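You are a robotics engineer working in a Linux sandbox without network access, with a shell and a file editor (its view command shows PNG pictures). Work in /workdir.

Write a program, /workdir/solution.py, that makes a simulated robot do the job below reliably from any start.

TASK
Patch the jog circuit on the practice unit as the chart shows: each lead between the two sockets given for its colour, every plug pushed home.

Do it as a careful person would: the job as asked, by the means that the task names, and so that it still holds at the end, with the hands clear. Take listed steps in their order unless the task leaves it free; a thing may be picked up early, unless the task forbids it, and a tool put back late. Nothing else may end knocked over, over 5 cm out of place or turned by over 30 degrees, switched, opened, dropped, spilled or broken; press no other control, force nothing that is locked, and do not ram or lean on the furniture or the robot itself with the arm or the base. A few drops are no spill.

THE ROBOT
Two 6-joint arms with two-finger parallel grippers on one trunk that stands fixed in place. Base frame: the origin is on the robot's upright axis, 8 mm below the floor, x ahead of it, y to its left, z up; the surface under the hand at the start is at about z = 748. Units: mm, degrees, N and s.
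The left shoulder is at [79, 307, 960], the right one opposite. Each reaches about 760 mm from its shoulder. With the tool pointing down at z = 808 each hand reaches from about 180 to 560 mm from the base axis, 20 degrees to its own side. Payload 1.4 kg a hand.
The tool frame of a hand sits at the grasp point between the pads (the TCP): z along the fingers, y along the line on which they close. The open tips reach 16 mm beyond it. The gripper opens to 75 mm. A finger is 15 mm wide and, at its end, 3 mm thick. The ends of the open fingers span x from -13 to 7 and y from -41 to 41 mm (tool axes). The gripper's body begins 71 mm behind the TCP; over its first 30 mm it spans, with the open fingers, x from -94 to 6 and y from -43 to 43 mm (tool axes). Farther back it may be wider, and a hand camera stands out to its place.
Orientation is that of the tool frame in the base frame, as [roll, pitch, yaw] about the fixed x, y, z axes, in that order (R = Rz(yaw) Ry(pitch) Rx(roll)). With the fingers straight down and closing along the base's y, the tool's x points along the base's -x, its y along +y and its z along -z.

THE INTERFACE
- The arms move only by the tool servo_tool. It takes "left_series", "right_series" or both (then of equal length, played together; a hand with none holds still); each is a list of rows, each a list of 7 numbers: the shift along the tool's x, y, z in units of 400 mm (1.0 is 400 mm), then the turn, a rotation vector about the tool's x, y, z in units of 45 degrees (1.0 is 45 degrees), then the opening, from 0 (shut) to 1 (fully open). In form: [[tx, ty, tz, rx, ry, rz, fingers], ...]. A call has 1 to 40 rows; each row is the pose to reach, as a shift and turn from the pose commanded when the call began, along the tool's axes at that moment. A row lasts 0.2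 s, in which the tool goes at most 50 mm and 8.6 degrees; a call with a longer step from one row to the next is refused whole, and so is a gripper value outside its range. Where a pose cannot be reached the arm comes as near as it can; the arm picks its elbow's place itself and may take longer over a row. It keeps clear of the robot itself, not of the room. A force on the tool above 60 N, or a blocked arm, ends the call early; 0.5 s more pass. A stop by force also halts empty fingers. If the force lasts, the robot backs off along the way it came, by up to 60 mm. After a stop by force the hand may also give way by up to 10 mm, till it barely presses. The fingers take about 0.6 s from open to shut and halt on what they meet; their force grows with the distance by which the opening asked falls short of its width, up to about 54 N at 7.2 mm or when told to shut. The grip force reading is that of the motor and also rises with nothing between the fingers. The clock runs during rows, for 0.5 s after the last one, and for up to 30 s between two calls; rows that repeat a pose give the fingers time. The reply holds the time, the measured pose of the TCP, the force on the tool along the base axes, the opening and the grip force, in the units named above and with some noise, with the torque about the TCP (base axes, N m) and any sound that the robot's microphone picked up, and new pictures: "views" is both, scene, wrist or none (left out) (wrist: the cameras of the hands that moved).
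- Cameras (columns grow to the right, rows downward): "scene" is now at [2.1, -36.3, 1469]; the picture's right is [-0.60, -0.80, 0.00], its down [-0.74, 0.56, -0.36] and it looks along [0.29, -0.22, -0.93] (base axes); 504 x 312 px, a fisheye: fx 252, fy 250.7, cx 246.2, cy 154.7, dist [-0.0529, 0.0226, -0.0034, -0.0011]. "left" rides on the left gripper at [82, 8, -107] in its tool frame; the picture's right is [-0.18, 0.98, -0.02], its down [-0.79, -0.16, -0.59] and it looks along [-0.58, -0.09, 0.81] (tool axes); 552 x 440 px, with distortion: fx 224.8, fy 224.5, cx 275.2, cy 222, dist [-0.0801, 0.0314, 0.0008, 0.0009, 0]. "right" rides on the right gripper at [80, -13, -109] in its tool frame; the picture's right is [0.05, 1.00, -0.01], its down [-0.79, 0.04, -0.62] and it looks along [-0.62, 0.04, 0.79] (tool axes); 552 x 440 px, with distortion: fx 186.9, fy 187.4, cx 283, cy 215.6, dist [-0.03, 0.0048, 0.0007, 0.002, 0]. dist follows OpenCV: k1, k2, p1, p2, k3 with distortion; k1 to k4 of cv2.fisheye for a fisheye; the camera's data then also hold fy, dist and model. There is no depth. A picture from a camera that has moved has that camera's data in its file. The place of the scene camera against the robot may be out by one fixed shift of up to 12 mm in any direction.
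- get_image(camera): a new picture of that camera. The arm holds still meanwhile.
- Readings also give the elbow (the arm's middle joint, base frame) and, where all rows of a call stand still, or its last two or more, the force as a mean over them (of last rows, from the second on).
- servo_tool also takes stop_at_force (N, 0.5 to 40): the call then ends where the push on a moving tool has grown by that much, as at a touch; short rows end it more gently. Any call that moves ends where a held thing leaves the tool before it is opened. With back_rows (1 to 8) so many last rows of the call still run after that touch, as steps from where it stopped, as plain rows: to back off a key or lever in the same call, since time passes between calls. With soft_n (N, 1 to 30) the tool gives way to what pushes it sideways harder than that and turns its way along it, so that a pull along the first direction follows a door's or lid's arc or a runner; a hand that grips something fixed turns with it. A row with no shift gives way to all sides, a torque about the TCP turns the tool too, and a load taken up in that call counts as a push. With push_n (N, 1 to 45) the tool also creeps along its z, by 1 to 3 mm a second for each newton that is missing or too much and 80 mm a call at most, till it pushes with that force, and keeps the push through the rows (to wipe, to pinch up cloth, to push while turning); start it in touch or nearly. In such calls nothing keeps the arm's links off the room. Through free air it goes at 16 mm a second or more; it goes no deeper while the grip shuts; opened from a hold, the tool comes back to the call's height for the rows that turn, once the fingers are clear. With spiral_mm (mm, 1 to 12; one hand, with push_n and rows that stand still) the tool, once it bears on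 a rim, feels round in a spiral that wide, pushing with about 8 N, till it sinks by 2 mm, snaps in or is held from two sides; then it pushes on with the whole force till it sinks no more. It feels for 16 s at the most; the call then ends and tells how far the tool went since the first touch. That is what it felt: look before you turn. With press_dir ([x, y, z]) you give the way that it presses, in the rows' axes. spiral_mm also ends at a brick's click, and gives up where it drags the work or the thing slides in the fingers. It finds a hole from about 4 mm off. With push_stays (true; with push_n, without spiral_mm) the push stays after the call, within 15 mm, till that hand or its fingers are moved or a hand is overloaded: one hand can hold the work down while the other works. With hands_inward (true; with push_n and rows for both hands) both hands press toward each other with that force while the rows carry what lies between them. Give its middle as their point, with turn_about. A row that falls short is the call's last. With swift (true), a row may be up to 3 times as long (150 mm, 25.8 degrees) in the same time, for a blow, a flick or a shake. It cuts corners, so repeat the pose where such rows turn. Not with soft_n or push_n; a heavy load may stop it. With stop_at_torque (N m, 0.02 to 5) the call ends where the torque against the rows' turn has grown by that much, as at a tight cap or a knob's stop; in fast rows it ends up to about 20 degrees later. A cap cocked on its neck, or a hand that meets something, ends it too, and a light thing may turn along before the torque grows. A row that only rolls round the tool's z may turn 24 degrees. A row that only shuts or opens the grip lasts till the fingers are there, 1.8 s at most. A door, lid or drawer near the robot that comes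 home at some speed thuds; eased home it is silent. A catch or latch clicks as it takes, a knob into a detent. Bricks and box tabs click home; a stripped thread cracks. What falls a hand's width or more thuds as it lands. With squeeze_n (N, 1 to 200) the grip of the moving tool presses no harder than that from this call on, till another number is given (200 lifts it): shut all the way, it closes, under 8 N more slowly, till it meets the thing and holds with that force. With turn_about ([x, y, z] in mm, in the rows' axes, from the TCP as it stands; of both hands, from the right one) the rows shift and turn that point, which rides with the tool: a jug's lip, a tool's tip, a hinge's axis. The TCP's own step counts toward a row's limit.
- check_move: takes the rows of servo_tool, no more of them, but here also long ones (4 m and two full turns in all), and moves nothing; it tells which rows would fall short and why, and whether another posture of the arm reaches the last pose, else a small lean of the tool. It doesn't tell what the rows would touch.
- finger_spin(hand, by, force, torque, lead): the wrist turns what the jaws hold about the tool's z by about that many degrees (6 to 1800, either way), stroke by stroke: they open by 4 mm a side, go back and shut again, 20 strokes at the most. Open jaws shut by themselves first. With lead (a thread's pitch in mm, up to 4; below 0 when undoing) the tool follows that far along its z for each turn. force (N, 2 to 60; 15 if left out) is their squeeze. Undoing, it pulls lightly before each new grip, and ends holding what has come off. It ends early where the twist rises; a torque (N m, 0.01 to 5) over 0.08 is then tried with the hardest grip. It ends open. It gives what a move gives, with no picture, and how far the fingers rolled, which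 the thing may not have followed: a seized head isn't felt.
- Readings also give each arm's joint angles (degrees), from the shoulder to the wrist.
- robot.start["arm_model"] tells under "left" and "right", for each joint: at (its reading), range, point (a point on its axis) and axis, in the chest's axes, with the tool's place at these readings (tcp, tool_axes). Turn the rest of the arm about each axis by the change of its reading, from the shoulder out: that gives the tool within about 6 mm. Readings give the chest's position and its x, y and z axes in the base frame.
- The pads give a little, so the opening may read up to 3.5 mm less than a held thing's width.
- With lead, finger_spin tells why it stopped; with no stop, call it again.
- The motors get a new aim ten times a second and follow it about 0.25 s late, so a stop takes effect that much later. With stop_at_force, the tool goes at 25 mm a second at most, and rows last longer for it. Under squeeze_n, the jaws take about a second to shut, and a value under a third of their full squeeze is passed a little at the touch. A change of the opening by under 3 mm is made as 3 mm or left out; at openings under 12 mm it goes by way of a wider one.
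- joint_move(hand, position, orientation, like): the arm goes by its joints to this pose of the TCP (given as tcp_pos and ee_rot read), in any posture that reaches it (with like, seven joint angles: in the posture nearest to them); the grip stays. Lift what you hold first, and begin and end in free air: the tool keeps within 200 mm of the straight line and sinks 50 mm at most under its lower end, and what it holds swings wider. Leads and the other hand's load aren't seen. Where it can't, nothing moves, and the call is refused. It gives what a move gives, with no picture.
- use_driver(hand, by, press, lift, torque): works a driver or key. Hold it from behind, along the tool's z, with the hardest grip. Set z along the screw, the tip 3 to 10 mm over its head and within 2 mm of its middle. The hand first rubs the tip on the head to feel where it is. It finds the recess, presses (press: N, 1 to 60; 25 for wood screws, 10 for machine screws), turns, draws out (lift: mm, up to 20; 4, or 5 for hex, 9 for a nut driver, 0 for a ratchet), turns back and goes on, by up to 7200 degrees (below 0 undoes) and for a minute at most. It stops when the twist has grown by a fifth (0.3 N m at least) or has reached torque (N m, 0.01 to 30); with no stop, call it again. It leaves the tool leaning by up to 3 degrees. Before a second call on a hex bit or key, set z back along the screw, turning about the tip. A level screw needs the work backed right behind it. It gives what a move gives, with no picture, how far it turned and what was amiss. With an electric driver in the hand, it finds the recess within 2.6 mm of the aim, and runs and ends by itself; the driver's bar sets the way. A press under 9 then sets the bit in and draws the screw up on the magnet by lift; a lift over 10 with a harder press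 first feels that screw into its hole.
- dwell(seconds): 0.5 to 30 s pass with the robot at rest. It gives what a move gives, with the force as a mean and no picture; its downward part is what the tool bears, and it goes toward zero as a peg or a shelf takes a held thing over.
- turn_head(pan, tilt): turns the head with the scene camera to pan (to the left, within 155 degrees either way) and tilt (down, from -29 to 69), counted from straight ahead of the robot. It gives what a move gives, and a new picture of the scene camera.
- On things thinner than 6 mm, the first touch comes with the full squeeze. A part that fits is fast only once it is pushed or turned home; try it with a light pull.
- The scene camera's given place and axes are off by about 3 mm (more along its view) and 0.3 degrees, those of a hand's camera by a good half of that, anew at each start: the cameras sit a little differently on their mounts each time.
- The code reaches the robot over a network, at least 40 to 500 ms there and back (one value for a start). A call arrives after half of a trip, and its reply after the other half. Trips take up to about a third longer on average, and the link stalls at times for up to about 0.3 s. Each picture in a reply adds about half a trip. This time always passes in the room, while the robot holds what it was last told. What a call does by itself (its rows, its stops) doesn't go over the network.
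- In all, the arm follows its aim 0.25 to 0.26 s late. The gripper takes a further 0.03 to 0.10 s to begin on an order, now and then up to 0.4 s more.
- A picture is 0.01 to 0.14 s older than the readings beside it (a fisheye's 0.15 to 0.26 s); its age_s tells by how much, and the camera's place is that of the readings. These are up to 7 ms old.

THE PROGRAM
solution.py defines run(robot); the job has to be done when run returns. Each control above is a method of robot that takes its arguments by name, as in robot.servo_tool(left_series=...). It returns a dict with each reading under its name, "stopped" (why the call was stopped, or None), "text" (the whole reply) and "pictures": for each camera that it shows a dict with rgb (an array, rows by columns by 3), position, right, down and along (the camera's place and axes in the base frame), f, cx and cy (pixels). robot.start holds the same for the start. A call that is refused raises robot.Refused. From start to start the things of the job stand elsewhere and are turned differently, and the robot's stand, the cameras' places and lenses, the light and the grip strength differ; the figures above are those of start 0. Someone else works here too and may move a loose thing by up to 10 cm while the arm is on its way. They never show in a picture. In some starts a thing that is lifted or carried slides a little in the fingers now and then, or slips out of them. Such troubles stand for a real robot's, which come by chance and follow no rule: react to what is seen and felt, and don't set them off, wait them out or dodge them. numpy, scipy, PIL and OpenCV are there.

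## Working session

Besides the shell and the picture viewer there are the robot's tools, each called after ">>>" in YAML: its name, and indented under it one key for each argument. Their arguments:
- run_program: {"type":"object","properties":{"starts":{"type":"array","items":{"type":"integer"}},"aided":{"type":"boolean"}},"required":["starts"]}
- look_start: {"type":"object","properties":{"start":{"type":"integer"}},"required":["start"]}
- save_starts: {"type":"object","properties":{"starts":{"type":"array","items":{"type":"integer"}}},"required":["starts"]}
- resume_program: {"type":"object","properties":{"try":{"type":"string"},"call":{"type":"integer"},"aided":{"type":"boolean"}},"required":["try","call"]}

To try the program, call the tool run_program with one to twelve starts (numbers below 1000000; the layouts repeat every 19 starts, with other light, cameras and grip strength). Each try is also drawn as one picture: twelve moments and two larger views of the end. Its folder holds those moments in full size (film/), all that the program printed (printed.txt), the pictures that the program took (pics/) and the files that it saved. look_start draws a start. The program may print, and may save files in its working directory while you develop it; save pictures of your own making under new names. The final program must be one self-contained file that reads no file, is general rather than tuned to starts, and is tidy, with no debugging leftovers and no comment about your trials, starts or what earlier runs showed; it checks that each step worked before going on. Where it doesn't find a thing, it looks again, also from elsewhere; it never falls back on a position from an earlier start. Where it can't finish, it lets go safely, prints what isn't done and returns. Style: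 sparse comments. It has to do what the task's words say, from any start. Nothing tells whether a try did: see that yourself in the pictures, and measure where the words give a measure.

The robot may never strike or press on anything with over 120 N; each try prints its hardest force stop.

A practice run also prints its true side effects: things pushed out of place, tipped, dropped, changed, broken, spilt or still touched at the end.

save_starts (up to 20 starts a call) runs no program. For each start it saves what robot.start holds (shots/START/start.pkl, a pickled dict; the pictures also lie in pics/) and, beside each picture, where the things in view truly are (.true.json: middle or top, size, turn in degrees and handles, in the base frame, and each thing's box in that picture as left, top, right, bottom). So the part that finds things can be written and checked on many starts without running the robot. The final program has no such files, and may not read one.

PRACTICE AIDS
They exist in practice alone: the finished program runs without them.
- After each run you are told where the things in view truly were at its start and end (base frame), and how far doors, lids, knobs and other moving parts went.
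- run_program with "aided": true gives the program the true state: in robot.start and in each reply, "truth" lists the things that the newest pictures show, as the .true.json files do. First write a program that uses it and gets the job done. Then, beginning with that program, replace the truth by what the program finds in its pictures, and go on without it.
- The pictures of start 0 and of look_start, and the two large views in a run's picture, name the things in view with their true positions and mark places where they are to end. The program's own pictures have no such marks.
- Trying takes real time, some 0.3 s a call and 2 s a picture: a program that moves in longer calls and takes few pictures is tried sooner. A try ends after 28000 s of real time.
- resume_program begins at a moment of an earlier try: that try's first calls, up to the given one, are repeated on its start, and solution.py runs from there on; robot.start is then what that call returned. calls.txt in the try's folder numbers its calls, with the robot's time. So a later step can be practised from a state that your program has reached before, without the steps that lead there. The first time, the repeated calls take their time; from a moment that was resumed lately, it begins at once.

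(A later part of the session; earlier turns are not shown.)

```bash
cd /workdir && sed -n 1,560p solution.py
```

```text
"""Patch the jog circuit: read the chart, then plug each lead into its two sockets."""
import base64
import itertools
import zlib

import cv2
import numpy as np
from scipy import ndimage
from scipy.optimize import least_squares
from scipy.spatial.transform import Rotation

SIDES = ("left", "right")
HUES = {"red": 355, "yellow": 50, "green": 145, "blue": 222}
UP = np.array([0.0, 0.0, 1.0])

# The unit and the plugs, in lengths where the socket pitch is 40; their true scale is measured.
# Unit frame: origin under the middle of the socket face, x into the unit, y to the left, z up.
SOCKETS = np.array([[0.0, 180 - 40 * k, 54.5] for k in range(10)])
UNIT_HALF, UNIT_DEPTH, UNIT_HEIGHT, FOOT_SPREAD = 208.0, 126.0, 96.0, 190.0
CONTROLS = np.array([[38, -180, 96], [110, 135, 128]])
DOT_ROW = 345.0
STROKE = 13.3
BARREL_RADIUS, BARREL_HALF, RELIEF_END, PIN_END = 6.35, 18.0, -31.0, 32.0
# The words printed on the face: a 400 x 81 bitmap whose top row is 90.5 above the bench.
LETTERING = (
    "eNrtl79r20AUx5+4Ei2p1G4KMVG2rhIdKlMT/SuGQroFmSwulOpEIFmCs3boH9LxXA9ejLt2yHAmkGzlQhcVjNX3PVuqG9q9LXrD"
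    "l5P8PvfjvTN8RfQ/RQTxKYG8JdLZEFLiURO5TgkxmxQbS1EofrQpK6JM8yhb8CgUBrJkcfldSJjqkMi5FoWkEFP5xZQoWYC4GRGl"
    "roF8gPRYeFJhsr5yRs6ZpP2ClwyLC6LuJIEw8WynT/TC3cWowwLiiYmlOHcmkrqS8/akyxhGofR499SH7EI6OMwXoprgSRVmVkz4"
    "IPwtAsk4tCveE8XRUxLnxLuPQSTKa6rWaQgkkwEREL2K9kHc8lFBRLpTr7HOs8QQghLvMDHJLHFMlOsEMmzOkTWErrfGhHNWeiBO"
    "GoIX31ufSNeEo2rCX3F1I4+cETptLGF0XYOxqgkhWbyGOHxEzox6uBacpwcKPU/QQeQRtsbl4+S6YOtbAkINKiaeQ+zolCW9WzXC"
    "J091sCEy4hOpmFPUyzpZn65+IW7MNtFGG2200UYbbbTxr0coQwlTxSbKd8xBymZHlPkylJX8A5HrXP8kjlJYyVW+zHXFvi6cVhdO"
    "dQXPdRms0k+CPSsZjg0RFuYoYZfme0IaA++Y3lRXRfWZnVY+C6r0VrBrJh3rbEPsF+VRckDk7QipE83WL8sivxjDbfYvg8nHY4e9"
    "sqMclWyIblG+S3hd9qmFWhMUPS6UZiLbDca/IcblSWLdNRMdEEOKOmNL9HZ5jdew2NtEPL4+SWA+TU2kFAVju6vwks9xtyFkTWSL"
    "2dcee2CBb5nON3y26ChYVJIJZ8a1msIIb6/BxBzVpRQEquuYKFlU8OM0C1TiPiTyxXye4lefiV5lHW6ULqYg+ltE3BDV/XRu7bNr"
    "a2W/zqL0foJd5dOSibKPfrxp+qEH0xGIA9f2g2w/ssEYRCp0TWz1vCZ83/YcV8hE/djW6uG9wq1Lvyv+7gLhroTM0QTUSndtPx7e"
    "3YbwQIhS8Ev99//vfgB0qo/T"
)

# The slab that bears the arms, and the shoulders on it, in the base frame.
SLAB = np.array([[-100, -435, 778], [173, 435, 850]])
SHOULDERS = [np.array([[-15, y - 75, 850], [138, y + 75, 1015]]) for y in (-300, 300)]
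# The hand in tool axes; a finger's y counts outward from its pad.
FINGERTIP = np.array([7.0, 0.0, 16.0])
FINGER_PARTS = [
    np.array([[x, y, z] for x, t, z in part for y in (0, t)], float) for part in (
        [(7, 3, 16), (-8, 3, 16), (7, 7, 2), (-21, 7, 2)],
        [(7, 7, 2), (-21, 7, 2), (4, 20, -25), (-45, 20, -25)],
        [(4, 20, -25), (-45, 20, -25), (0, 31, -52), (-94, 31, -52), (0, 31, -71), (-94, 31, -71)])]


class Trouble(Exception):
    """A step did not work out."""


def frame(position=(0, 0, 0), rotation=None):
    T = np.eye(4)
    T[:3, 3] = position
    if rotation is not None:
        T[:3, :3] = rotation
    return T


def turn(vector):
    return cv2.Rodrigues(np.radians(np.asarray(vector, float)))[0]


def turn_vector(rotation):
    return Rotation.from_matrix(rotation).as_rotvec(degrees=True)


def nudge(step):
    return frame(step[:3], turn(step[3:]))


def difference(A, B):
    """The step, in A's axes, that leads from frame A to frame B."""
    D = np.linalg.inv(A) @ B
    return np.r_[D[:3, 3], turn_vector(D[:3, :3])]


def apply(T, points):
    return np.asarray(points, float) @ T[:3, :3].T + T[:3, 3]


def unapply(T, points):
    return (np.asarray(points, float) - T[:3, 3]) @ T[:3, :3]


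def shifted(T, shift):
    return frame(T[:3, 3] + shift, T[:3, :3])


def apart(A, B):
    return float(np.linalg.norm((A - B)[:3, 3]))


def heading(yaw, pitch=0.0):
    """Axes whose x points along the given yaw, raised by pitch."""
    return turn([0, 0, yaw]) @ turn([0, -pitch, 0])


def hand_axes(yaw, tilt):
    """Fingers down, swung forward by tilt; the camera trails behind the yaw direction."""
    return heading(yaw, tilt) @ np.diag([-1.0, 1.0, -1.0])


def yaw_of(vector):
    return float(np.degrees(np.arctan2(vector[1], vector[0])))


def wrap(angle):
    return (angle + 180) % 360 - 180


def corners(low, high):
    return np.array(list(itertools.product(*zip(low, high))), float)


def disc(radius):
    return cv2.getStructuringElement(cv2.MORPH_ELLIPSE, (2 * int(radius) + 1,) * 2)


def skin(parts):
    """Points spread along the edges and diagonals of convex parts."""
    points = np.concatenate([np.linspace(a, b, 5) for part in parts for a, b in itertools.combinations(part, 2)])
    return np.unique(points.round(1), axis=0)


FINGER_SKIN, HAND_SKIN = skin(FINGER_PARTS), skin([corners([-94, -45, -101], [6, 45, -71])])


def finger_parts(width):
    return [(part + [0, width / 2, 0]) * [1, side, 1] for part in FINGER_PARTS for side in (-1, 1)]


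class View:
    """A picture with its lens and its pose."""

    def __init__(self, picture):
        self.rgb = np.asarray(picture["rgb"], np.float32)
        self.grey = self.rgb.mean(-1)
        u, _, v = np.linalg.svd(np.array([picture["right"], picture["down"], picture["along"]], float).T)
        self.pose = frame(picture["position"], u @ v)
        self.focal = np.array([picture["f"], picture.get("fy", picture["f"])], float)
        self.centre = np.array([picture["cx"], picture["cy"]], float)
        self.dist = np.r_[picture.get("dist", []), np.zeros(5)][:5]
        self.fisheye = picture.get("model") == "fisheye"
        self.clear = np.zeros(self.grey.shape, np.uint8)
        self.clear[2:-2, 2:-2] = 1
        self.open = self.clear

    def lens(self, points):
        x, y, z = np.moveaxis(points, -1, 0)
        d = self.dist
        if self.fisheye:
            r = np.hypot(x, y) + 1e-9
            t = np.arctan2(r, z)
            k = t * np.polyval([d[3], d[2], d[1], d[0], 1], t * t) / r
            return np.stack([x * k, y * k], -1) * self.focal + self.centre
        z = np.maximum(z, 1e-3)
        x, y = x / z, y / z
        r = x * x + y * y
        k = 1 + d[0] * r + d[1] * r * r + d[4] * r ** 3
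        bent = np.stack([x * k + 2 * d[2] * x * y + d[3] * (r + 2 * x * x),
                         y * k + 2 * d[3] * x * y + d[2] * (r + 2 * y * y)], -1)
        valid = (r < 4.5) & (1 + 3 * d[0] * r + 5 * d[1] * r * r > 0.2)
        return np.where(valid[..., None], bent * self.focal + self.centre, -999.0)

    def pixels(self, points):
        return self.lens(unapply(self.pose, points))

    def sample(self, points, *images):
        """The given images at the places where a grid of base points appears."""
        at = self.pixels(points).astype(np.float32)
        return [cv2.remap(image, at, None, cv2.INTER_LINEAR) for image in images]

    def cover(self, solids, margin=0):
        """The pixels on which the given convex solids appear."""
        mask = np.zeros(self.grey.shape, np.uint8)
        for solid in solids:
            at = self.pixels(solid)
            at = at[at[:, 0] > -900]
            if len(at) > 2:
                cv2.fillConvexPoly(mask, cv2.convexHull((at * 8).astype(np.int32)), 1, shift=3)
        return cv2.dilate(mask, disc(margin)) > 0


def masked_match(image, weight, template):
    """Normalised correlation of a template with the weighted part of an image, for every shift."""
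    image, template = image - image.mean(), template - template.mean()
    ones = np.ones_like(template)
    n, f, ff, t, tt, ft = (cv2.matchTemplate(weight * a, b, cv2.TM_CCORR).astype(float) for a, b in (
        (1, ones), (image, ones), (image ** 2, ones), (1, template), (1, template ** 2), (image, template)))
    return (ft * n - f * t) / np.sqrt(np.maximum(ff * n - f * f, n * n + 1) * np.maximum(tt * n - t * t, 1))


class Face:
    """Finds a camera's pose from the sockets and words on the unit's face."""
    MARGIN = 50

    def __init__(self):
        m = self.MARGIN
        words = np.unpackbits(np.frombuffer(zlib.decompress(base64.b64decode(LETTERING)), np.uint8))
        y, z = np.meshgrid(199.5 + m - np.arange(400 + 2 * m), 90.5 + m - np.arange(81 + 2 * m))
        self.grid = np.stack([0 * y, y, z], -1)
        reach = np.min([np.hypot(y - s[1], z - s[2]) for s in SOCKETS], 0)
        ink = np.pad(words.reshape(81, 400), m) + np.clip(9.8 - reach, 0, 1)
        self.image = (1 - 0.8 * ink).astype(np.float32)
        self.patches = [(m + top, m + bottom, m + 40 * k + inset, m + 40 * k + 40 - inset)
                        for top, bottom, inset in ((1, 22, 4), (23, 50, 6), (59, 81, 1)) for k in range(10)]

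    def flatten(self, view, camera):
        """The picture laid onto the face, for a camera pose in the unit's frame and lengths."""
        at = view.lens(unapply(camera, self.grid)).astype(np.float32)
        return (cv2.remap(view.grey, at, None, cv2.INTER_CUBIC),
                cv2.remap(view.clear, at, None, cv2.INTER_NEAREST), at)

    def blurred(self, at, top, bottom, left, right):
        row, col = (top + bottom) // 2, (left + right) // 2
        steps = np.array([at[row, col + 1] - at[row, col], at[row + 1, col] - at[row, col]])
        spread = np.clip(0.7 * np.linalg.norm(np.linalg.pinv(steps), axis=0), 0.5, 6)
        piece = cv2.GaussianBlur(self.image[top - 12:bottom + 12, left - 12:right + 12], (0, 0),
                                 sigmaX=float(spread[0]), sigmaY=float(spread[1]))
        return piece[12:-12, 12:-12]

    def slide(self, view, camera, reach):
        """Shifts the camera along the face to where the whole print fits best."""
        m = self.MARGIN
        flat, clear, at = self.flatten(view, camera)
        paper = cv2.blur(cv2.morphologyEx(cv2.blur(flat, (3, 3)), cv2.MORPH_CLOSE, disc(12)), (5, 5))
        ink = np.clip(flat / (paper + 2), 0.3, 1)
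        weight = clear.astype(np.float32)
        ink = (ink - cv2.blur(ink * weight, (25, 25)) / (cv2.blur(weight, (25, 25)) + 1e-3)) * weight
        model = cv2.GaussianBlur(self.image, (0, 0), 3.0 if view.fisheye else 1.5)
        model = (model - cv2.blur(model, (25, 25)))[m:-m, m:-m]
        edge = m - reach
        match = cv2.matchTemplate(cv2.GaussianBlur(ink, (0, 0), 1.2)[edge:-edge, edge:-edge], model,
                                  cv2.TM_CCORR_NORMED)
        _, score, _, (col, row) = cv2.minMaxLoc(np.nan_to_num(match))
        return shifted(camera, [0, col - reach, row - reach]), score

    def matches(self, view, camera, reach):
        flat, clear, at = self.flatten(view, camera)
        points, seen, tried = [], [], 0
        for top, bottom, left, right in self.patches:
            shown, ink = clear[top:bottom, left:right], 1 - self.image[top:bottom, left:right]
            if shown.mean() < 0.5 or (shown * ink).sum() < max(0.5 * ink.sum(), 25):
                continue
            tried += 1
            around = np.s_[top - reach:bottom + reach, left - reach:right + reach]
            match = masked_match(flat[around], clear[around].astype(np.float32),
                                 self.blurred(at, top, bottom, left, right))
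            _, score, _, (col, row) = cv2.minMaxLoc(match)
            if score < 0.78 or min(row, col) == 0 or max(row, col) == 2 * reach:
                continue
            fine = [(a - c) / (2 * (a + c - 2 * b) - 1e-9)
                    for a, b, c in (match[row, col - 1:col + 2], match[row - 1:row + 2, col])]
            point = self.grid[(top + bottom) // 2, (left + right) // 2]
            points.append(point - [0.4 * (abs(point[2] - SOCKETS[0, 2]) < 5), 0, 0])
            seen.append(point - [0, col + fine[0] - reach, row + fine[1] - reach])
        points, seen = np.reshape(points, (-1, 3)), np.reshape(seen, (-1, 3))
        return points, view.lens(unapply(camera, seen)), tried

    def locate(self, view, camera, needed, share):
        """The refined camera pose and its covariance, or None if too little of the face shows."""
        if camera[0, 3] > -40:
            return None
        loose = np.array([15, 15, 15, 4, 4, 4])
        for patch_reach in (7, 4, 2):
            points, seen, tried = self.matches(view, camera, patch_reach)
            if len(points) < 6:
                return None

            def misfit(step):
                return np.r_[(view.lens(unapply(camera @ nudge(step), points)) - seen).ravel() / 0.2, step / loose]

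            fit = least_squares(misfit, np.zeros(6), loss="soft_l1", x_scale=loose)
            fit = least_squares(misfit, fit.x, loss="cauchy", f_scale=2, x_scale=loose)
            camera = camera @ nudge(fit.x)
        good = np.hypot(*fit.fun[:-6].reshape(-1, 2).T) < 4
        words = abs(points[:, 2] - SOCKETS[0, 2]) > 5
        if good.sum() < max(needed, share * tried) or good.mean() < 0.6 or (good & words).sum() < 4:
            return None
        return camera, np.linalg.inv(fit.jac.T @ fit.jac + np.diag(1.0 / loose ** 2))

    def hunt(self, view, camera, spread):
        """Like locate, for a pose that is known only within the given covariance."""
        dice, best = np.random.default_rng(0), self.slide(view, camera, 48)
        for width in (0.7, 1, 1.5, 2, 2):
            for around, share, count in ((camera, width, 20), (None, 0.4, 10), (None, 0.2, 6)):
                for step in dice.multivariate_normal(np.zeros(6), spread * share ** 2, count):
                    slid = self.slide(view, (best[0] if around is None else around) @ nudge(step), 48)
                    best = max(best, slid, key=lambda one: one[1])
            found = self.locate(view, best[0], 9, 0.7) if best[1] > 0.3 else None
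            if found:
                return found
        return None

    def search(self, view, bench):
        """A score, and the unit's frame and scale, from its row of sockets in a head picture."""
        x, y = np.meshgrid(np.arange(60.0, 860, 2), np.arange(-840.0, 840, 2), indexing="ij")
        grey, = view.sample(np.stack([x, y, 0 * x + bench + SOCKETS[0, 2]], -1), view.grey)
        dark = cv2.GaussianBlur(np.log(grey + 20), (0, 0), 7) - cv2.GaussianBlur(np.log(grey + 20), (0, 0), 2)
        spots = np.argwhere((dark == ndimage.maximum_filter(dark, 5)) & (dark > 0.05))
        rows = (spots[:, None] - spots[None]) * 2
        length = np.linalg.norm(rows, axis=-1)
        first, last = np.nonzero((length > 295) & (length < 410) & (rows[..., 1] > 0))
        if not len(first):
            return 0.0, None
        along = np.linspace(spots[first], spots[last], 19).round().astype(int)
        beat = dark[along[..., 0], along[..., 1]]
        beat = np.sort(np.minimum(beat[:-1:2], beat[2::2]) - beat[1::2], 0)[1:7].mean(0)
        best = (0.0, None)
        for k in np.argsort(-beat)[:25]:
            middle = (spots[first[k]] + spots[last[k]]) + [x[0, 0], y[0, 0]]
            scale = length[first[k], last[k]] / 360
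            unit = frame([*middle, bench], heading(yaw_of(rows[first[k], last[k]]) - 90))
            camera = np.linalg.inv(unit) @ view.pose
            camera[:3, 3] /= scale
            if camera[0, 3] < -150:
                slid, score = self.slide(view, camera, 48)
                if score > best[0]:
                    best = (score, (unit @ frame([0, (camera - slid)[1, 3] * scale, 0]), scale))
        return best


def outline_distance(outline, pixels):
    """Signed distance of pixels from the convex hull of some picture points."""
    hull = outline[cv2.convexHull(outline.astype(np.float32), returnPoints=False).ravel()]
    edges = np.roll(hull, -1, 0) - hull
    normals = edges[:, ::-1] * [1, -1] / (np.linalg.norm(edges, axis=1, keepdims=True) + 1e-9)
    return (pixels @ normals.T - (hull * normals).sum(1)).max(1)


def soft_inside(distance, blur):
    return 1 / (1 + np.exp(np.clip(distance / blur, -30, 30)))


def fingertip_offset(view, backdrop, width, side):
    """How many pixels a fingertip lies from where it is expected, or None if it isn't seen cleanly."""
    wedge = np.array([[7, .3, 16], [7, 2.9, 16], [-8, .3, 16], [7, 7, -6], [-29, 0, -6], [-29, 7, -6]])
    outline = view.pixels(apply(view.tool, (wedge + [0, width / 2, 0]) * [1, side, 1]))
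    guess = np.array([0, 0, 1.5, 50])
    for reach in (12, 8):
        cols, rows = np.meshgrid(np.arange(-reach, reach + 1), np.arange(3 - reach, reach + 1))
        pixels = np.c_[cols.ravel(), rows.ravel()] + (outline[:2].mean(0) + guess[:2]).round().astype(int)
        grey, behind = (picture.grey[pixels[:, 1], pixels[:, 0]] for picture in (view, backdrop))

        def misfit(x):
            return behind + (x[3] - behind) * soft_inside(outline_distance(outline + x[:2], pixels), x[2]) - grey

        fit = least_squares(misfit, guess, bounds=([-12, -12, 0.3, 0], [12, 12, 2, 120]), x_scale=[1, 1, 1, 10])
        guess = fit.x
    return guess[:2] if fit.fun.std() < 0.12 * (behind.mean() - guess[3]) else None


def ring(x, radius):
    angles = np.linspace(0, 2 * np.pi, 16, endpoint=False)
    return np.c_[np.full(16, x), radius * np.cos(angles), radius * np.sin(angles)]


# Plug frame: origin in the middle of the barrel, x toward the pin.
BARREL = np.r_[ring(BARREL_HALF, BARREL_RADIUS), ring(-11, BARREL_RADIUS + 0.2), ring(-BARREL_HALF, 5.6)]
RELIEF = np.r_[ring(0, 4.5), ring(-BARREL_HALF, 4.0), ring(RELIEF_END, 2.3)]
CORD = np.r_[ring(0, 1.8), ring(RELIEF_END - 22, 1.8)]


def colour_maps(view, bench_colour):
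    """For each lead colour, how much of it each pixel has beyond the bench's own colour."""
    relative = (view.rgb + 6) / (bench_colour + 6).astype(np.float32)
    hue, saturation, _ = np.moveaxis(cv2.cvtColor(cv2.GaussianBlur(relative, (0, 0), 0.7), cv2.COLOR_RGB2HSV), -1, 0)
    strength = np.ptp(relative, axis=-1) / np.sqrt(relative.max(-1) + 0.1)
    maps = {}
    for colour, centre in HUES.items():
        gate = np.clip(((34 if colour in ("red", "yellow") else 44) - abs(wrap(hue - centre))) / 10, 0, 1)
        gain = {"green": 1.6, "blue": 1.1}.get(colour, 1.0)
        vivid = cv2.dilate(((gate > 0.5) & (saturation * gain ** 0.5 > 0.38)).astype(np.uint8), disc(2))
        maps[colour] = gain * strength * gate * np.maximum(vivid, np.clip((saturation - 0.15) / 0.25, 0, 1))
    return maps


class Outline:
    """Compares a plug pose with the coloured pixels around it in one picture."""

    def __init__(self, view, colour, plug, scale, margin=5.0):
        self.view, self.scale = view, scale
        solids = [apply(plug, part * scale) for part in (BARREL, RELIEF)]
        self.zoom = view.focal[0] / max(unapply(view.pose, plug[:3, 3])[2], 40)
        near = view.cover(solids, max(3, margin * self.zoom))
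        rows, cols = np.nonzero(near & (view.open > 0) & (view.vivid < view.colours[colour] + 0.25))
        self.pixels = np.c_[cols, rows].astype(float)
        inside, = view.sample(solids[0][None], np.ones_like(view.grey))
        self.visible = len(rows) / max(near.sum(), 1) * inside.min()
        amount = view.colours[colour][rows, cols]
        level = max(np.percentile(amount, 85), 0.25) if len(rows) else 1
        level = np.clip(cv2.dilate(view.colours[colour], disc(3))[rows, cols], 0.45 * level, level)
        self.seen = np.clip((amount / level - 0.15) / 0.7, 0, 1)

    def drawn(self, plug, blur=0.45):
        return soft_inside(np.min([outline_distance(self.view.pixels(apply(plug, part * self.scale)), self.pixels)
                                   for part in (BARREL, RELIEF, CORD)], 0), blur)

    def misfit(self, plug, blur=0.45):
        return self.drawn(plug, blur) - self.seen

    def overlap(self, plug):
        drawn = self.drawn(plug)
        return np.minimum(drawn, self.seen).sum() / max(np.maximum(drawn, self.seen).sum(), 1)


def moved_plug(plug, step):
    """The plug shifted along its own axes, then turned by a yaw and a pitch."""
    return plug @ frame(step[:3], heading(step[3], step[4]))


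def fit_plug(views, colour, plug, scale, doubt):
    """Fits a plug to the pictures, each of its five freedoms held by its doubt; gives pose and overlap."""
    step, doubt = np.zeros(5), np.array(doubt, float)
    for margin, blur in ((7, 1.2), (4, 0.45)):
        outlines = [Outline(view, colour, moved_plug(plug, step), scale, margin) for view in views]
        outlines = [outline for outline in outlines if len(outline.seen) > 40]
        if not outlines:
            return plug, 0.0

        def misfit(x):
            return np.concatenate([*(o.misfit(moved_plug(plug, x), blur) / 0.6 for o in outlines), x / doubt])

        step = least_squares(misfit, step, x_scale=[1, 1, 1, 3, 3], max_nfev=15, ftol=1e-4).x
    return moved_plug(plug, step), min(o.overlap(moved_plug(plug, step)) for o in outlines)


def add_silhouette(view, colour, plug, scale):
    """Between the fingers a barrel shows little colour, so what is dark there against a bright ground counts too."""
    nose = view.cover([apply(plug, corners([0, -3.5, 0], [BARREL_HALF + 10, 3.5, 16]) * scale)])
    light = cv2.morphologyEx(view.rgb.min(-1), cv2.MORPH_CLOSE, disc(2))
    ground = np.percentile(light[nose], 95) if nose.any() else 0
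    if ground > 70:
        dark = (0.5 * nose * np.clip(1.5 - 2 * light / ground, 0, 1)).astype(np.float32)
        view.colours[colour] = np.maximum(view.colours[colour], dark)


def plug_kernel(yaw, scale):
    x, y = np.meshgrid(np.arange(-48.0, 49, 2), np.arange(-48.0, 49, 2), indexing="ij")
    along, across, _ = np.moveaxis(np.stack([x, y, 0 * x], -1) @ heading(yaw) / scale, -1, 0)
    zones = [(1.0, (abs(along) < 16) & (abs(across) < 5.5)),
             (-0.9, (abs(along) < 26) & (abs(abs(across) - 17) < 4)),
             (-0.4, (abs(along - 36) < 6) & (abs(across) < 7)),
             (-0.3, (abs(along + 38) < 8) & (abs(abs(across) - 9) < 3)),
             (0.3, (abs(along + 33) < 9) & (abs(across) < 2.5))]
    return sum(weight * zone / zone.sum() for weight, zone in zones).astype(np.float32)


def find_plugs(view, colour, scale, low=(-260, -440), high=(210, 440), height=0):
    """The plugs of one colour that lie loose in an area, with how well each fits; the best first."""
    x, y = np.meshgrid(np.arange(low[0], high[0], 2.0), np.arange(low[1], high[1], 2.0), indexing="ij")
    grid = np.stack([x, y, 0 * x + height + BARREL_RADIUS * scale], -1)
    amount, = view.sample(grid, np.clip(view.colours[colour] * view.loose / 0.25 - 0.4, 0, 1).astype(np.float32))
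    blobs, _ = ndimage.label(cv2.morphologyEx((amount > 0.3).astype(np.uint8), cv2.MORPH_OPEN, disc(3)))
    cloth = cv2.dilate(((np.bincount(blobs.ravel())[blobs] > 650) & (blobs > 0)).astype(np.uint8), disc(5)) > 0
    yaws = np.arange(0, 360, 15)
    scores = np.array([cv2.filter2D(amount, -1, plug_kernel(yaw, scale)) for yaw in yaws])
    rays = view.pose[:3, 3] - grid
    steep = rays[..., 2] > 0.4 * np.linalg.norm(rays, axis=-1)
    best = scores.max(0) * (steep & ~cloth & ((x < 5) | (abs(y) > UNIT_HALF * scale - 10)))
    peaks = np.argwhere((best == ndimage.maximum_filter(best, 13)) & (best > 0.5))
    found = []
    for i, j in sorted(peaks, key=lambda peak: -best[tuple(peak)])[:5]:
        fits = [fit_plug([view], colour, frame(grid[i, j], heading(yaws[scores[:, i, j].argmax()] + flip)), scale,
                         [10, 10, 0.1, 20, 0.3]) for flip in (0, 180)]
        plug, overlap = max(fits, key=lambda fit: fit[1])
        overlap -= max(0, 0.85 - Outline(view, colour, plug, scale).visible) / 2
        if overlap > 0.6 and all(apart(plug, other) > 11 for other, _ in found):
            found.append((plug, overlap))
    return sorted(found, key=lambda fit: -fit[1])


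def lead_points(views, colour, centre):
    """Points over the bench that have this colour in most of the views, and a trace of it in all that show them."""
    spans = [np.arange(low, high, 3.0) for low, high in ((-150, 120), (-200, 200), (2, 100))]
    grid = np.stack(np.meshgrid(*spans, indexing="ij"), -1) + [*centre[:2], 0]
    sheet, votes = grid.reshape(len(grid), -1, 3), np.zeros(grid.shape[:3])
    for view in views:
        blanks = [(view.colours[colour] * view.open < level).astype(np.uint8) for level in (0.2, 0.07)]
        gaps = view.sample(sheet, *(cv2.distanceTransform(blank, cv2.DIST_L2, 3) + 1 for blank in blanks))
        shown, = view.sample(sheet, view.clear)
        reach = 1 + 1.5 * view.focal[0] / np.linalg.norm(sheet - view.pose[:3, 3], axis=-1)
        plain, faint = ((1 <= gap) & (gap < reach) for gap in gaps)
        votes += (plain - 9 * ((shown > 0) & ~faint)).reshape(votes.shape)
    blobs, _ = ndimage.label(votes >= max(2, len(views) - 1), np.ones((3, 3, 3)))
    return grid[(blobs > 0) & (np.bincount(blobs.ravel())[blobs] > 20)]


def trace_cord(points, plug, scale):
    """Frames along a plug's cord, 8 mm apart, with x pointing back toward the plug."""
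    at, way, frames = apply(plug, [RELIEF_END * scale, 0, 0]), -plug[:3, 0], []
    for _ in range(30):
        offsets = points - at
        ahead = points[(abs(np.linalg.norm(offsets, axis=1) - 10) < 3) & (offsets @ way > 7)]
        if len(ahead) < 2:
            break
        step = ahead.mean(0) - at
        step /= np.linalg.norm(step)
        at, way = at + 8 * step, (way + step) / np.linalg.norm(way + step)
        frames.append(frame(at, heading(yaw_of(-way), np.degrees(np.arcsin(-way[2])))))
    return frames


def read_chart(view):
    """The sockets for each colour, from the chart's row of ten dots, and that row's frame; or None."""
    y, z = np.meshgrid(np.arange(400.0, -400, -1.5), np.arange(190.0, -30, -1.5))
    grid = np.stack([240 + 0.6 * z, y, z], -1)
    rgb, clear = view.sample(grid, view.rgb, view.open)
    paper = cv2.blur(cv2.morphologyEx(cv2.blur(rgb, (3, 3)), cv2.MORPH_CLOSE, disc(11)), (5, 5))
    tinted = cv2.GaussianBlur((rgb + 4) / (paper + 4), (0, 0), 1)
    ink = cv2.GaussianBlur(cv2.morphologyEx((1 - tinted.min(-1)) * clear, cv2.MORPH_OPEN, disc(2)), (0, 0), 2.5)
    spots = np.nonzero((ink == ndimage.maximum_filter(ink, 9)) & (ink > 0.22))
    eye = view.pose[:3, 3]
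    rays = grid[spots] - eye
    rays /= np.linalg.norm(rays, axis=1, keepdims=True)
    hue, saturation, _ = cv2.cvtColor(cv2.blur(tinted, (3, 3)), cv2.COLOR_RGB2HSV)[spots].T
    names = [min(HUES, key=lambda name: abs(wrap(h - HUES[name]))) if s > 0.27 else None
             for h, s in zip(hue, saturation)]
    best = (0.008, None)
    for first, last in itertools.permutations(grid[spots] - eye, 2):
        _, across, rise = first - last
        if not 230 < across < 500 or abs(rise) > 0.25 * across:
            continue
        for skew in np.linspace(-0.12, 0.12, 13):
            row = np.linspace(first * (1 + skew), last * (1 - skew), 10)
            misses = np.linalg.norm(row[:, None] / np.linalg.norm(row, axis=1)[:, None, None] - rays, axis=-1)
            wiring = {name: [k for k, spot in enumerate(misses.argmin(1)) if names[spot] == name] for name in HUES}
            if misses.min(1).max() < best[0] and all(len(pair) == 2 for pair in wiring.values()):
                row *= DOT_ROW / np.linalg.norm(row[0] - row[-1])
                best = (misses.min(1).max(), (wiring, frame(eye + row.mean(0), heading(yaw_of(row[0] - row[-1]) - 90))))
    return best[1]


class Arm:
    """One arm's kinematics, and how its true pose differs from its readings."""
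    JOINTS = [0, 1, 3, 4, 5, 6]
    # Joint offsets, sag per N m, shift and turn of the camera on its bracket, and a shift of the whole arm.
    DOUBT = np.array([.7, .9, .9, 3.5, 2.5, 3.5, .001, .12, .12, .8, .9, .001, 2, 2, 2.5, .2, .2, .2, 12, 8, 6])
    STIFFNESS = np.array([200, 200, 200, 15, 15, 10])

    def __init__(self, side, start):
        self.side = side
        model = start["arm_model"][side]
        chest = frame(start["chest position"], np.array(start["chest axes"], float).T)
        self.rest = np.array(model["at"])[self.JOINTS]
        self.range = np.array(model["range"])[self.JOINTS]
        self.points = apply(chest, np.array(model["point"])[self.JOINTS])
        axes = np.array(model["axis"])[self.JOINTS] @ chest[:3, :3].T
        self.axes = axes / np.linalg.norm(axes, axis=1, keepdims=True)
        self.tool = chest @ frame(model["tcp"], Rotation.from_matrix(np.array(model["tool_axes"]).T).as_matrix())
        tool, p, axes = self.chain([0, 0, 90, 0, 90, 0])
        wrist = np.r_[p[4, :2], p[5, 2]]
        self.base = np.r_[p[0, :2], p[1, 2]]
        self.wrist = unapply(tool, wrist)
        self.links = [np.linalg.norm(b - a) for a, b in zip([self.base, *p[1:4]], [*p[1:4], wrist])]
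        self.crank = np.arctan2(p[3, 2] - p[2, 2], p[3, 0] - p[2, 0])
```

```bash
cd /workdir && sed -n 560,1010p solution.py
```

```text
        self.crank = np.arctan2(p[3, 2] - p[2, 2], p[3, 0] - p[2, 0])
        self.signs = np.sign([axes[0, 2], axes[4, 2], axes[5, 0]])
        self.errors, self.site = np.zeros(len(self.DOUBT)), np.eye(4)
        self.take_readings(start)
        self.command, self.adrift = self.read, False
        self.opening, self.origin, self.mishaps = 30, None, []
        self.bracket = np.linalg.inv(self.read) @ View(start["pictures"][side]).pose

    def take_readings(self, reply):
        rotation = Rotation.from_euler("xyz", reply[self.side + "_ee_rot"], degrees=True).as_matrix()
        self.read = frame(reply[self.side + "_tcp_pos"], rotation)
        self.width, self.angles = reply[self.side + "_grip_width"], reply[self.side + "_joint angles"]
        self.force = np.array(reply.get(self.side + "_mean force", reply[self.side + "_contact_force"]), float)

    def chain(self, angles):
        """The tool frame, and a point on and the direction of each joint's axis."""
        T, points, axes = np.eye(4), [], []
        for point, axis, angle in zip(self.points, self.axes, np.asarray(angles) - self.rest):
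            points.append(apply(T, point))
            axes.append(T[:3, :3] @ axis)
            R = turn(axis * angle)
            T = T @ frame(point - R @ point, R)
        return T @ self.tool, np.array(points), np.array(axes)

    def solve(self, T):
        offset, upper, fore, hand = self.links
        wrist = apply(T, self.wrist) - self.base
        swing = np.arctan2(wrist[1], wrist[0])
        x, _, z = (turn([0, 0, -np.degrees(swing)]) @ T[:3, :3]).T
        dip = np.arctan2(-z[2], z[0])
        out = np.hypot(wrist[0], wrist[1]) - offset - hand * np.cos(dip)
        high = wrist[2] + hand * np.sin(dip)
        bend = np.arccos(np.clip((out ** 2 + high ** 2 - upper ** 2 - fore ** 2) / (2 * upper * fore), -1, 1))
        lean = np.arctan2(out, high) - np.arctan2(fore * np.sin(bend), upper + fore * np.cos(bend))
        elbow = bend + self.crank
        unrolled = -np.array([np.sin(dip), 0, np.cos(dip)])
        roll = np.arctan2(np.linalg.det([unrolled, x, z]), unrolled @ x)
        return np.degrees([self.signs[0] * swing, lean, elbow, dip - lean - elbow + np.pi / 2,
                           np.pi / 2 + self.signs[1] * np.arcsin(np.clip(z[1], -1, 1)), self.signs[2] * roll])

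    def joints(self, T):
        angles = self.solve(shifted(self.site @ T, -self.errors[18:]))
        return angles - self.slack(angles, self.errors)

    def leeway(self, T):
        """How many degrees the tightest joint has left at this pose."""
        angles = self.joints(T)
        return min((angles - self.range[:, 0]).min(), (self.range[:, 1] - angles).min(), (angles[2] - 30) / 1.5)

    def misgivings(self, T):
        """How often something has gone wrong at about this pose."""
        return sum(apart(T, bad) < 25 and np.trace(T[:3, :3].T @ bad[:3, :3]) > 2.9 for bad in self.mishaps)

    def slack(self, angles, errors):
        tool, p, axes = self.chain(angles)
        centres = np.array([p[1], (p[1] + p[2]) / 2, (p[2] + p[3]) / 2, (p[3] + p[4]) / 2, p[5],
                            apply(tool, [-40, 0, -70])])
        weights = np.array([0, 14, 10, 4.5, 4, 7]) / 1000
        levers = np.array([weights[i:] @ (centres[i:] - p[i]) for i in range(6)])
        return errors[:6] + errors[6:12] * (levers[:, 0] * axes[:, 1] - levers[:, 1] * axes[:, 0])

    def corrected(self, read, errors):
        angles = self.solve(read)
        bent = self.chain(angles + self.slack(angles, errors))[0]
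        return shifted(read @ np.linalg.inv(self.chain(angles)[0]) @ bent, errors[18:])

    def true(self, read):
        """Where the hand is, in the unit's frame, at a given reading."""
        return np.linalg.inv(self.site) @ self.corrected(read, self.errors)

    def reading_for(self, T):
        read = self.site @ T
        for _ in range(3):
            read = read @ np.linalg.inv(self.true(read)) @ T
        return read

    def loaded(self, read, point, force):
        """The command under which the soft joints stay at a pose while a point of the tool exerts a force."""
        angles = self.solve(read)
        tool, p, axes = self.chain(angles)
        torques = (axes * np.cross(apply(tool, point) - p, force)).sum(1) / 1000
        return read @ np.linalg.inv(tool) @ self.chain(angles + np.degrees(torques / self.STIFFNESS))[0]

    def between(self, A, B):
        """Poses from A to B: the hand goes straight and turns the way its joints can."""
        a, b = self.solve(self.site @ A), self.solve(self.site @ B)
        count = int(max(np.linalg.norm((B - A)[:3, 3]) / 25, abs(b - a).max() / 7)) + 1
        poses = [frame((A + (B - A) * part)[:3, 3], self.site[:3, :3].T @ self.chain(a + (b - a) * part)[0][:3, :3])
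                 for part in np.arange(1, count) / count]
        return [*poses, B]

    def balls(self, T, opening):
        """Balls that stand for forearm, wrist, camera and hand, and where the readings then put the base."""
        tool, p, _ = self.chain(self.joints(T))
        base = T @ np.linalg.inv(tool)
        p, camera = apply(base, p), apply(self.bracket, [0, 0, -3])
        hand = np.r_[np.linspace([-44, 0, -105], self.wrist, 3), np.linspace(camera, [10, 0, -105], 4), HAND_SKIN,
                     FINGER_SKIN + [0, opening / 2, 0], (FINGER_SKIN + [0, opening / 2, 0]) * [1, -1, 1]]
        motor = p[4] + 0.8 * (p[4] - apply(T, self.wrist))
        centres = np.r_[np.linspace(p[2], p[3], 5), [motor], apply(T, hand)]
        return centres, np.pad([45, 38, 38, 38, 45, 40, 36, 36, 42, 14, 6, 6, 6], (0, len(centres) - 13)), base

    def mount(self, errors):
        return frame(self.bracket[:3, 3] + errors[12:15], turn(errors[15:18]) @ self.bracket[:3, :3])

    def place(self, view, camera=None):
        """Sets where a view and its hand were: as given, or else by the readings."""
        view.pose = self.true(view.read) @ self.mount(self.errors) if camera is None else camera
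        view.tool = view.pose @ np.linalg.inv(self.mount(self.errors))


class Cell:
    """Keeps the unit's place and the arms' errors up to date; poses are in the unit's frame."""
    # The unit's x, y, z, yaw and scale, as far as the head's picture tells them.
    UNIT_DOUBT = np.array([20, 20, 14, 2.5, 0.035])

    def __init__(self, robot):
        self.robot = robot
        self.face = Face()
        self.arms = {side: Arm(side, robot.start) for side in SIDES}
        self.slots = {side: 5 + k * len(Arm.DOUBT) + np.arange(len(Arm.DOUBT)) for k, side in enumerate(SIDES)}
        self.believe(np.r_[0, 0, 742, 0, 1, np.zeros(2 * len(Arm.DOUBT))])
        self.doubt = np.diag(np.r_[self.UNIT_DOUBT, Arm.DOUBT, Arm.DOUBT] ** 2)
        self.bench_colour = {}
        self.filled, self.presses, self.unseated, self.snapped = {}, {}, set(), set()

    def believe(self, state):
        self.state, self.scale, self.unit = state, state[4], frame(state[:3], heading(state[3]))
        for side, slots in self.slots.items():
            self.arms[side].errors, self.arms[side].site = state[slots], self.unit

    def unsettle(self, pushed=0):
        """Allows for the unit having been shifted, by about so much away from the robot."""
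        self.believe(np.r_[apply(self.unit, [pushed, 0, 0]), self.state[3:]])
        self.doubt[[0, 1, 3], [0, 1, 3]] += [400, 400, 25]

    def middle(self):
        return apply(self.unit, [UNIT_DEPTH * self.scale / 2, 0, 0])

    def seat(self, socket):
        """The pose of a plug that is home in this socket."""
        return frame((SOCKETS[socket] - [BARREL_HALF, 0, 0]) * self.scale)

    def linearise(self, arm, misfit, state):
        base = misfit(state)
        slope = np.zeros((len(base), len(state)))
        for i in [*range(5), *self.slots[arm.side]]:
            slope[:, i] = (misfit(state + 1e-3 * (np.arange(len(state)) == i)) - base) / 1e-3
        return base, slope

    def learn(self, arm, misfit, noise, limit):
        """An iterated Kalman step toward misfit(state) = 0, unless that is more surprising than the limit."""
        state = self.state
        for _ in range(2):
            base, slope = self.linearise(arm, misfit, state)
            base = base + slope @ (self.state - state)
            weight = np.linalg.inv(slope @ self.doubt @ slope.T + noise)
            gain = self.doubt @ slope.T @ weight
            state = self.state - gain @ base
        if base @ weight @ base > limit:
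            return False
        keep = np.eye(len(state)) - gain @ slope
        self.doubt = keep @ self.doubt @ keep.T + gain @ noise @ gain.T
        self.believe(state)
        return True

    def sight_tips(self, arm, view, backdrop):
        """Learns how the camera sits from the fingertips, against a picture in which they stood elsewhere."""
        offsets = [fingertip_offset(view, backdrop, arm.width, side) for side in (-1, 1)]
        if any(offset is None for offset in offsets):
            return False
        tips = np.array([[7, side * (arm.width / 2 + 1.5), 14] for side in (-1, 1)])
        seen = view.pixels(apply(view.tool, tips)) + offsets

        def misfit(state):
            return (view.lens(unapply(arm.mount(state[self.slots[arm.side]]), tips)) - seen).ravel()

        return self.learn(arm, misfit, np.eye(4) * 0.4 ** 2, 40)

    def sight_face(self, arm, view, strained):
        """The camera's pose as the face shows it, or None; a free arm's errors are learnt from it."""
        def camera(state):
            errors, unit = state[self.slots[arm.side]], frame(state[:3], heading(state[3]))
            T = np.linalg.inv(unit) @ arm.corrected(view.read, errors) @ arm.mount(errors)
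            return frame(T[:3, 3] / state[4], T[:3, :3])

        expected = camera(self.state)
        shown, = view.sample(SOCKETS[None] * self.scale, view.open)
        if expected[0, 3] > -50 or shown.sum() < 2:
            return None
        _, slope = self.linearise(arm, lambda state: difference(expected, camera(state)), self.state)
        spread = slope @ self.doubt @ slope.T
        found = self.face.locate(view, expected, 6, 0.5) if np.trace(spread) < 25 else None
        found = found or self.face.hunt(view, expected, spread + np.diag([32, 32, 32, 2, 2, 2]))
        if found is None:
            return None
        seen, noise = found
        play = np.diag([0.7, 0.7, 0.7, 0.25, 0.25, 0.25]) ** 2

        def misfit(state):
            return difference(seen, camera(state))

        if not strained and not self.learn(arm, misfit, noise + play, 45):
            if np.trace(noise[:3, :3]) > 9:
                return None
            self.unsettle()
            self.learn(arm, misfit, noise + 4 * play, np.inf)
        seen = seen @ nudge(noise @ np.linalg.inv(noise + (25 if strained else 4) * play) @ misfit(self.state))
        return frame(seen[:3, 3] * self.scale, seen[:3, :3])

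    def look(self, arm, reply=None, strained=False):
        """A picture from a hand, placed as exactly as what it shows allows."""
        if reply is None or arm.side not in reply["pictures"]:
            reply = self.robot.get_image(camera=arm.side)
        view = View(reply["pictures"][arm.side])
        view.read = view.pose @ np.linalg.inv(arm.bracket)
        arm.place(view)
        hand = [apply(view.tool, part) for part in (*finger_parts(arm.width), corners([-98, -45, -95], [4, 45, -56]))]
        view.open = view.clear * ~view.cover(hand)
        view.clear = view.clear * ~view.cover(hand, 2)
        self.tint(view, arm.side)
        view.clear[cv2.dilate(view.vivid, disc(1)) > 0.3] = 0
        seen = self.sight_face(arm, view, strained)
        view.anchored = seen is not None
        arm.place(view, seen)
        return view

    def tint(self, view, camera):
        x, y = np.meshgrid(np.arange(-110.0, -15, 4), np.arange(-220.0, 220, 4))
        rgb, clear = view.sample(np.stack([x, y, 0 * x], -1), view.rgb, view.clear)
        if clear.mean() > 0.25:
            self.bench_colour[camera] = np.median(rgb[clear > 0], 0)
        view.colours = colour_maps(view, self.bench_colour.get(camera, np.percentile(view.rgb, 75, axis=(0, 1))))
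        view.vivid = np.max(list(view.colours.values()), 0)

    def loose_plugs(self, view, colour, **where):
        fixed = [apply(self.seat(socket), np.r_[BARREL, RELIEF] * self.scale)
                 for socket in self.filled if self.filled[socket] == colour]
        body = [corners([6, y, 6], [UNIT_DEPTH, y + 50, UNIT_HEIGHT - 4]) * self.scale for y in range(-200, 200, 50)]
        view.loose = view.open * ~view.cover([corners(*CONTROLS) * self.scale, *body, *fixed], 3)
        return find_plugs(view, colour, self.scale, **where)


def past_corner(point, y):
    """Whether the way from a point to this y in front of the face leads past a corner of the unit."""
    return point[0] > -20 and np.sign(point[1]) * y < UNIT_HALF - 10


class Mover(Cell):
    """Moves the hands about the bench without touching what stands there."""

    def __init__(self, robot):
        super().__init__(robot)
        self.chart = None
        self.parked = set()
        self.snap_heard = False

    def call(self, name, **arguments):
        try:
            reply = getattr(self.robot, name)(**arguments)
        except self.robot.Refused as refusal:
            raise Trouble("%s was refused: %s" % (name, refusal)) from refusal
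        for arm in self.arms.values():
            arm.take_readings(reply)
        self.snap_heard |= "snap" in reply["text"]
        return reply

    def play(self, arm, poses, views):
        rows = [[*(difference(arm.command, pose) / [400, 400, 400, 45, 45, 45]).tolist(), arm.opening / 75]
                for pose in poses]
        reply = self.call("servo_tool", **{arm.side + "_series": rows}, views=views)
        reply["short"] = bool(reply["stopped"]) or "out of reach" in reply["text"]
        arm.command = poses[-1]
        for halted in self.arms.values() if reply["stopped"] else [arm] * reply["short"]:
            halted.command, halted.adrift = halted.read, True
        return reply

    def command(self, arm, targets, speed, rest=0, views="none"):
        """Sends the hand through poses given as its readings would show them."""
        poses = [arm.command]
        for target in targets:
            start = poses[-1]
            step = difference(start, target)
            count = int(max(np.linalg.norm(step[:3]) / (speed / 5), np.linalg.norm(step[3:]) / 7.4)) + 1
            poses += [start @ nudge(step * k / count) for k in range(1, count + 1)]
        poses = poses[1:] + poses[-1:] * rest
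        while True:
            count = next((k for k, pose in enumerate(poses)
                          if k == 40 or np.linalg.norm(difference(arm.command, pose)[3:]) > 100), len(poses))
            reply = self.play(arm, poses[:count], views if count == len(poses) else "none")
            poses = poses[count:]
            if not poses or reply["short"]:
                return reply

    def move(self, arm, *targets, speed=200, rest=0, views="none"):
        """Takes the hand through the given true poses."""
        reply = self.command(arm, [arm.reading_for(target) for target in targets], speed, rest, views)
        held_back = rest and apart(arm.read, arm.command) > 45
        if held_back:
            self.command(arm, [arm.read], 120)
        if reply["short"] or held_back:
            arm.adrift = True
            arm.mishaps.append(targets[-1])
            raise Trouble("the %s hand did not get where it should" % arm.side)
        return reply

    def settle(self, arm):
        """Makes the commanded pose known again after a move that ended early."""
        if arm.adrift:
            pose, arm.adrift = arm.read, False
            angles = Rotation.from_matrix(pose[:3, :3]).as_euler("xyz", degrees=True)
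            reply = self.call("joint_move", hand=arm.side, position=pose[:3, 3].tolist(), orientation=angles.tolist(),
                              like=list(arm.angles))
            arm.command = arm.read if reply["stopped"] else pose

    def grip(self, arm, opening, views="none"):
        arm.opening = opening
        return self.play(arm, [arm.command] * 2, views)

    def obstacles(self, exempt=None):
        """Boxes to keep clear of, each as a frame with its low and high corner."""
        s, chart = self.scale, (np.eye(4), [150, -320, -50], [450, 320, 290])
        if self.chart is not None:
            chart = (np.linalg.inv(self.unit) @ self.chart, [-95, -230, -150], [150, 230, 200])
        plugs = [(self.seat(k), [RELIEF_END * s - 7, -6, -6], [20, 6, 6]) for k in self.filled if k != exempt]
        return [(np.eye(4), [0, -UNIT_HALF * s, -50], np.array([UNIT_DEPTH, UNIT_HALF, UNIT_HEIGHT]) * s),
                (np.eye(4), *CONTROLS * s), chart, *plugs]

    def nuisances(self):
        """Boxes whose places are less sure: the slab, and the cords that stick out from the sockets."""
        droop = frame([RELIEF_END * self.scale, 0, 0], heading(0, 14))
        return [(np.linalg.inv(self.unit), *SLAB),
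                *((self.seat(socket) @ droop, [-90, -2, -2], [0, 2, 2]) for socket in self.filled)]

    def clearance(self, arm, T, opening, boxes, load=None):
        centres, radii, base = arm.balls(T, opening)
        gaps = [(centres[:, 2] - radii)[radii > 0].min() - 24]
        if load is not None:
            centres, radii = np.r_[centres, apply(T, load)], np.r_[radii, np.full(len(load), 3)]
        for box, low, high in [*((base, *part) for part in (SLAB, *SHOULDERS)), *boxes]:
            beyond = np.maximum(low - unapply(box, centres), unapply(box, centres) - high)
            gaps.append((np.linalg.norm(beyond.clip(0), axis=1) + beyond.max(1).clip(None, 0) - radii).min())
        return min(gaps)

    def route(self, arm, goal, load=None):
        """The way to the goal; a lead goes round the unit's corner, so that its cord doesn't end up on top."""
        start = arm.true(arm.command)
        if load is not None and past_corner(start[:3, 3], goal[1, 3]):
            for x, z in itertools.product((-70, -45), (0, 40)):
                corner = shifted(start, [x - start[0, 3], 0, z])
                if arm.leeway(corner) > 2 and self.clearance(arm, corner, arm.width, self.obstacles(), load) > 15:
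                    return self.leg(arm, start, corner, load) + self.leg(arm, corner, goal, load)
        return self.leg(arm, start, goal, load)

    def leg(self, arm, start, goal, load):
        """The lowest way between two poses that keeps clear of things."""
        boxes, opening = self.obstacles() + self.nuisances(), max(arm.opening, arm.width)
        ends = [(T[:3, 3], self.clearance(arm, T, opening, boxes, load) - 1) for T in (start, goal)]

        def room(T):
            wanted = min(22, *(gap + 0.15 * max(np.linalg.norm(T[:3, 3] - end) - 60, 0) for end, gap in ends))
            return min(self.clearance(arm, T, opening, boxes, load) - wanted, 5 * (arm.leeway(T) - 1))

        def over(T, height, back, tilt):
            outward = (T[:3, 3] - unapply(self.unit, arm.base)) * [1, 1, 0]
            easy = hand_axes(yaw_of(T[:3, 1]) - 90, 10) if tilt else T[:3, :3]
            high = T[:3, 3] + UP * max(0, height - T[2, 3])
            return frame(high - back * outward / np.linalg.norm(outward), easy)

        best = (-12, None)
        for tilt, back, height in itertools.product((False, True), (0, 40, -40), (0, 75, 100, 130, 175, 230, 300)):
            stops = [start, over(start, height, 0, False), over(start, height, back, tilt),
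                     over(goal, height, back, tilt), over(goal, height, 0, False), goal]
            if tilt:
                stops[1], stops[4] = over(start, min(height, 70), 0, False), over(goal, min(height, 70), 0, False)
            poses = [T for a, b in zip(stops, stops[1:]) if not np.allclose(a, b) for T in arm.between(a, b)]
            worst = 0
            for T in poses[:-1]:
                worst = min(worst, room(T))
                if worst < best[0]:
                    break
            if worst == 0:
                return poses or [goal]
            if worst > best[0]:
                best = (worst, poses)
        if best[1] is None:
            raise Trouble("the %s hand has no clear way" % arm.side)
        return best[1]

    def home(self, arm):
        sign = np.sign(arm.base[1])
        place = [*(arm.base[:2] + [170, 170 * sign]), self.unit[2, 3] + 260]
        return np.linalg.inv(self.unit) @ frame(place, hand_axes(45 * sign, 10))

    def park(self, arm):
        if arm.side not in self.parked:
            self.move(arm, *self.route(arm, self.home(arm)), speed=240)
            self.parked.add(arm.side)
        self.settle(arm)

    def carry(self, arm, poses, speed=200):
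        """Takes a loaded hand through the poses bit by bit, and back again if its lead is caught."""
        passed = [arm.true(arm.command)]
        for k in range(0, len(poses), 2):
            self.move(arm, *poses[k:k + 2], speed=speed)
            if apart(arm.read, arm.command) > 18 or np.linalg.norm(arm.force) > 25:
                arm.mishaps.append(poses[-1])
                self.move(arm, poses[k], *passed[::-1], speed=120, rest=1)
                raise Trouble("the lead in the %s hand is caught" % arm.side)
            passed += poses[k:k + 2]

    def travel(self, arm, goal, load=None):
        """Takes one hand to the goal with the other out of its way, and looks from there."""
        for other in self.arms.values():
            if other is not arm or arm.adrift and load is None:
                self.park(other)
        self.parked.discard(arm.side)
        poses = self.route(arm, goal, load)
        if load is not None and self.filled:
            self.carry(arm, poses)
            poses = poses[-1:]
        return self.look(arm, self.move(arm, *poses, rest=1, views="wrist"))

    def vantage(self, point, distance, tilts, arms, yaw=0):
        """The handiest arm and pose whose camera shows a point beside the fingers, or None."""
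        boxes, best = self.obstacles(), (np.inf, None)
        for arm, tilt, swing, far in itertools.product(arms, tilts, (0, -20, 20, -45, 45, -75, 75), (1, 1.25)):
            cost = abs(swing) + abs(tilt - tilts[0]) + 100 * far + 35 * (arm.side in self.parked)
            T = frame(point, hand_axes(yaw + swing, tilt)) @ frame(
                -apply(arm.bracket, np.array([0, -0.35, 0.94]) * distance * far))
            if cost < best[0] and arm.leeway(T) > 8 and self.clearance(arm, T, 40, boxes) > 30 + 99 * arm.misgivings(T):
                best = (cost, (arm, T))
        return best[1]

    def peek(self, point, distance, tilts, arms, yaw=0, opening=30):
        """A hand's view of a point, or None if no hand gets to a place for it."""
        for _ in range(2):
            place = self.vantage(point, distance, tilts, arms, yaw)
            if place is None:
                break
            place[0].opening = opening
            try:
                return self.travel(*place)
            except Trouble:
                place[0].mishaps.append(place[1])
        return None

    def head_view(self, pan, tilt):
        self.call("turn_head", pan=pan, tilt=tilt)
        return View(self.robot.get_image(camera="scene")["pictures"]["scene"])
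```

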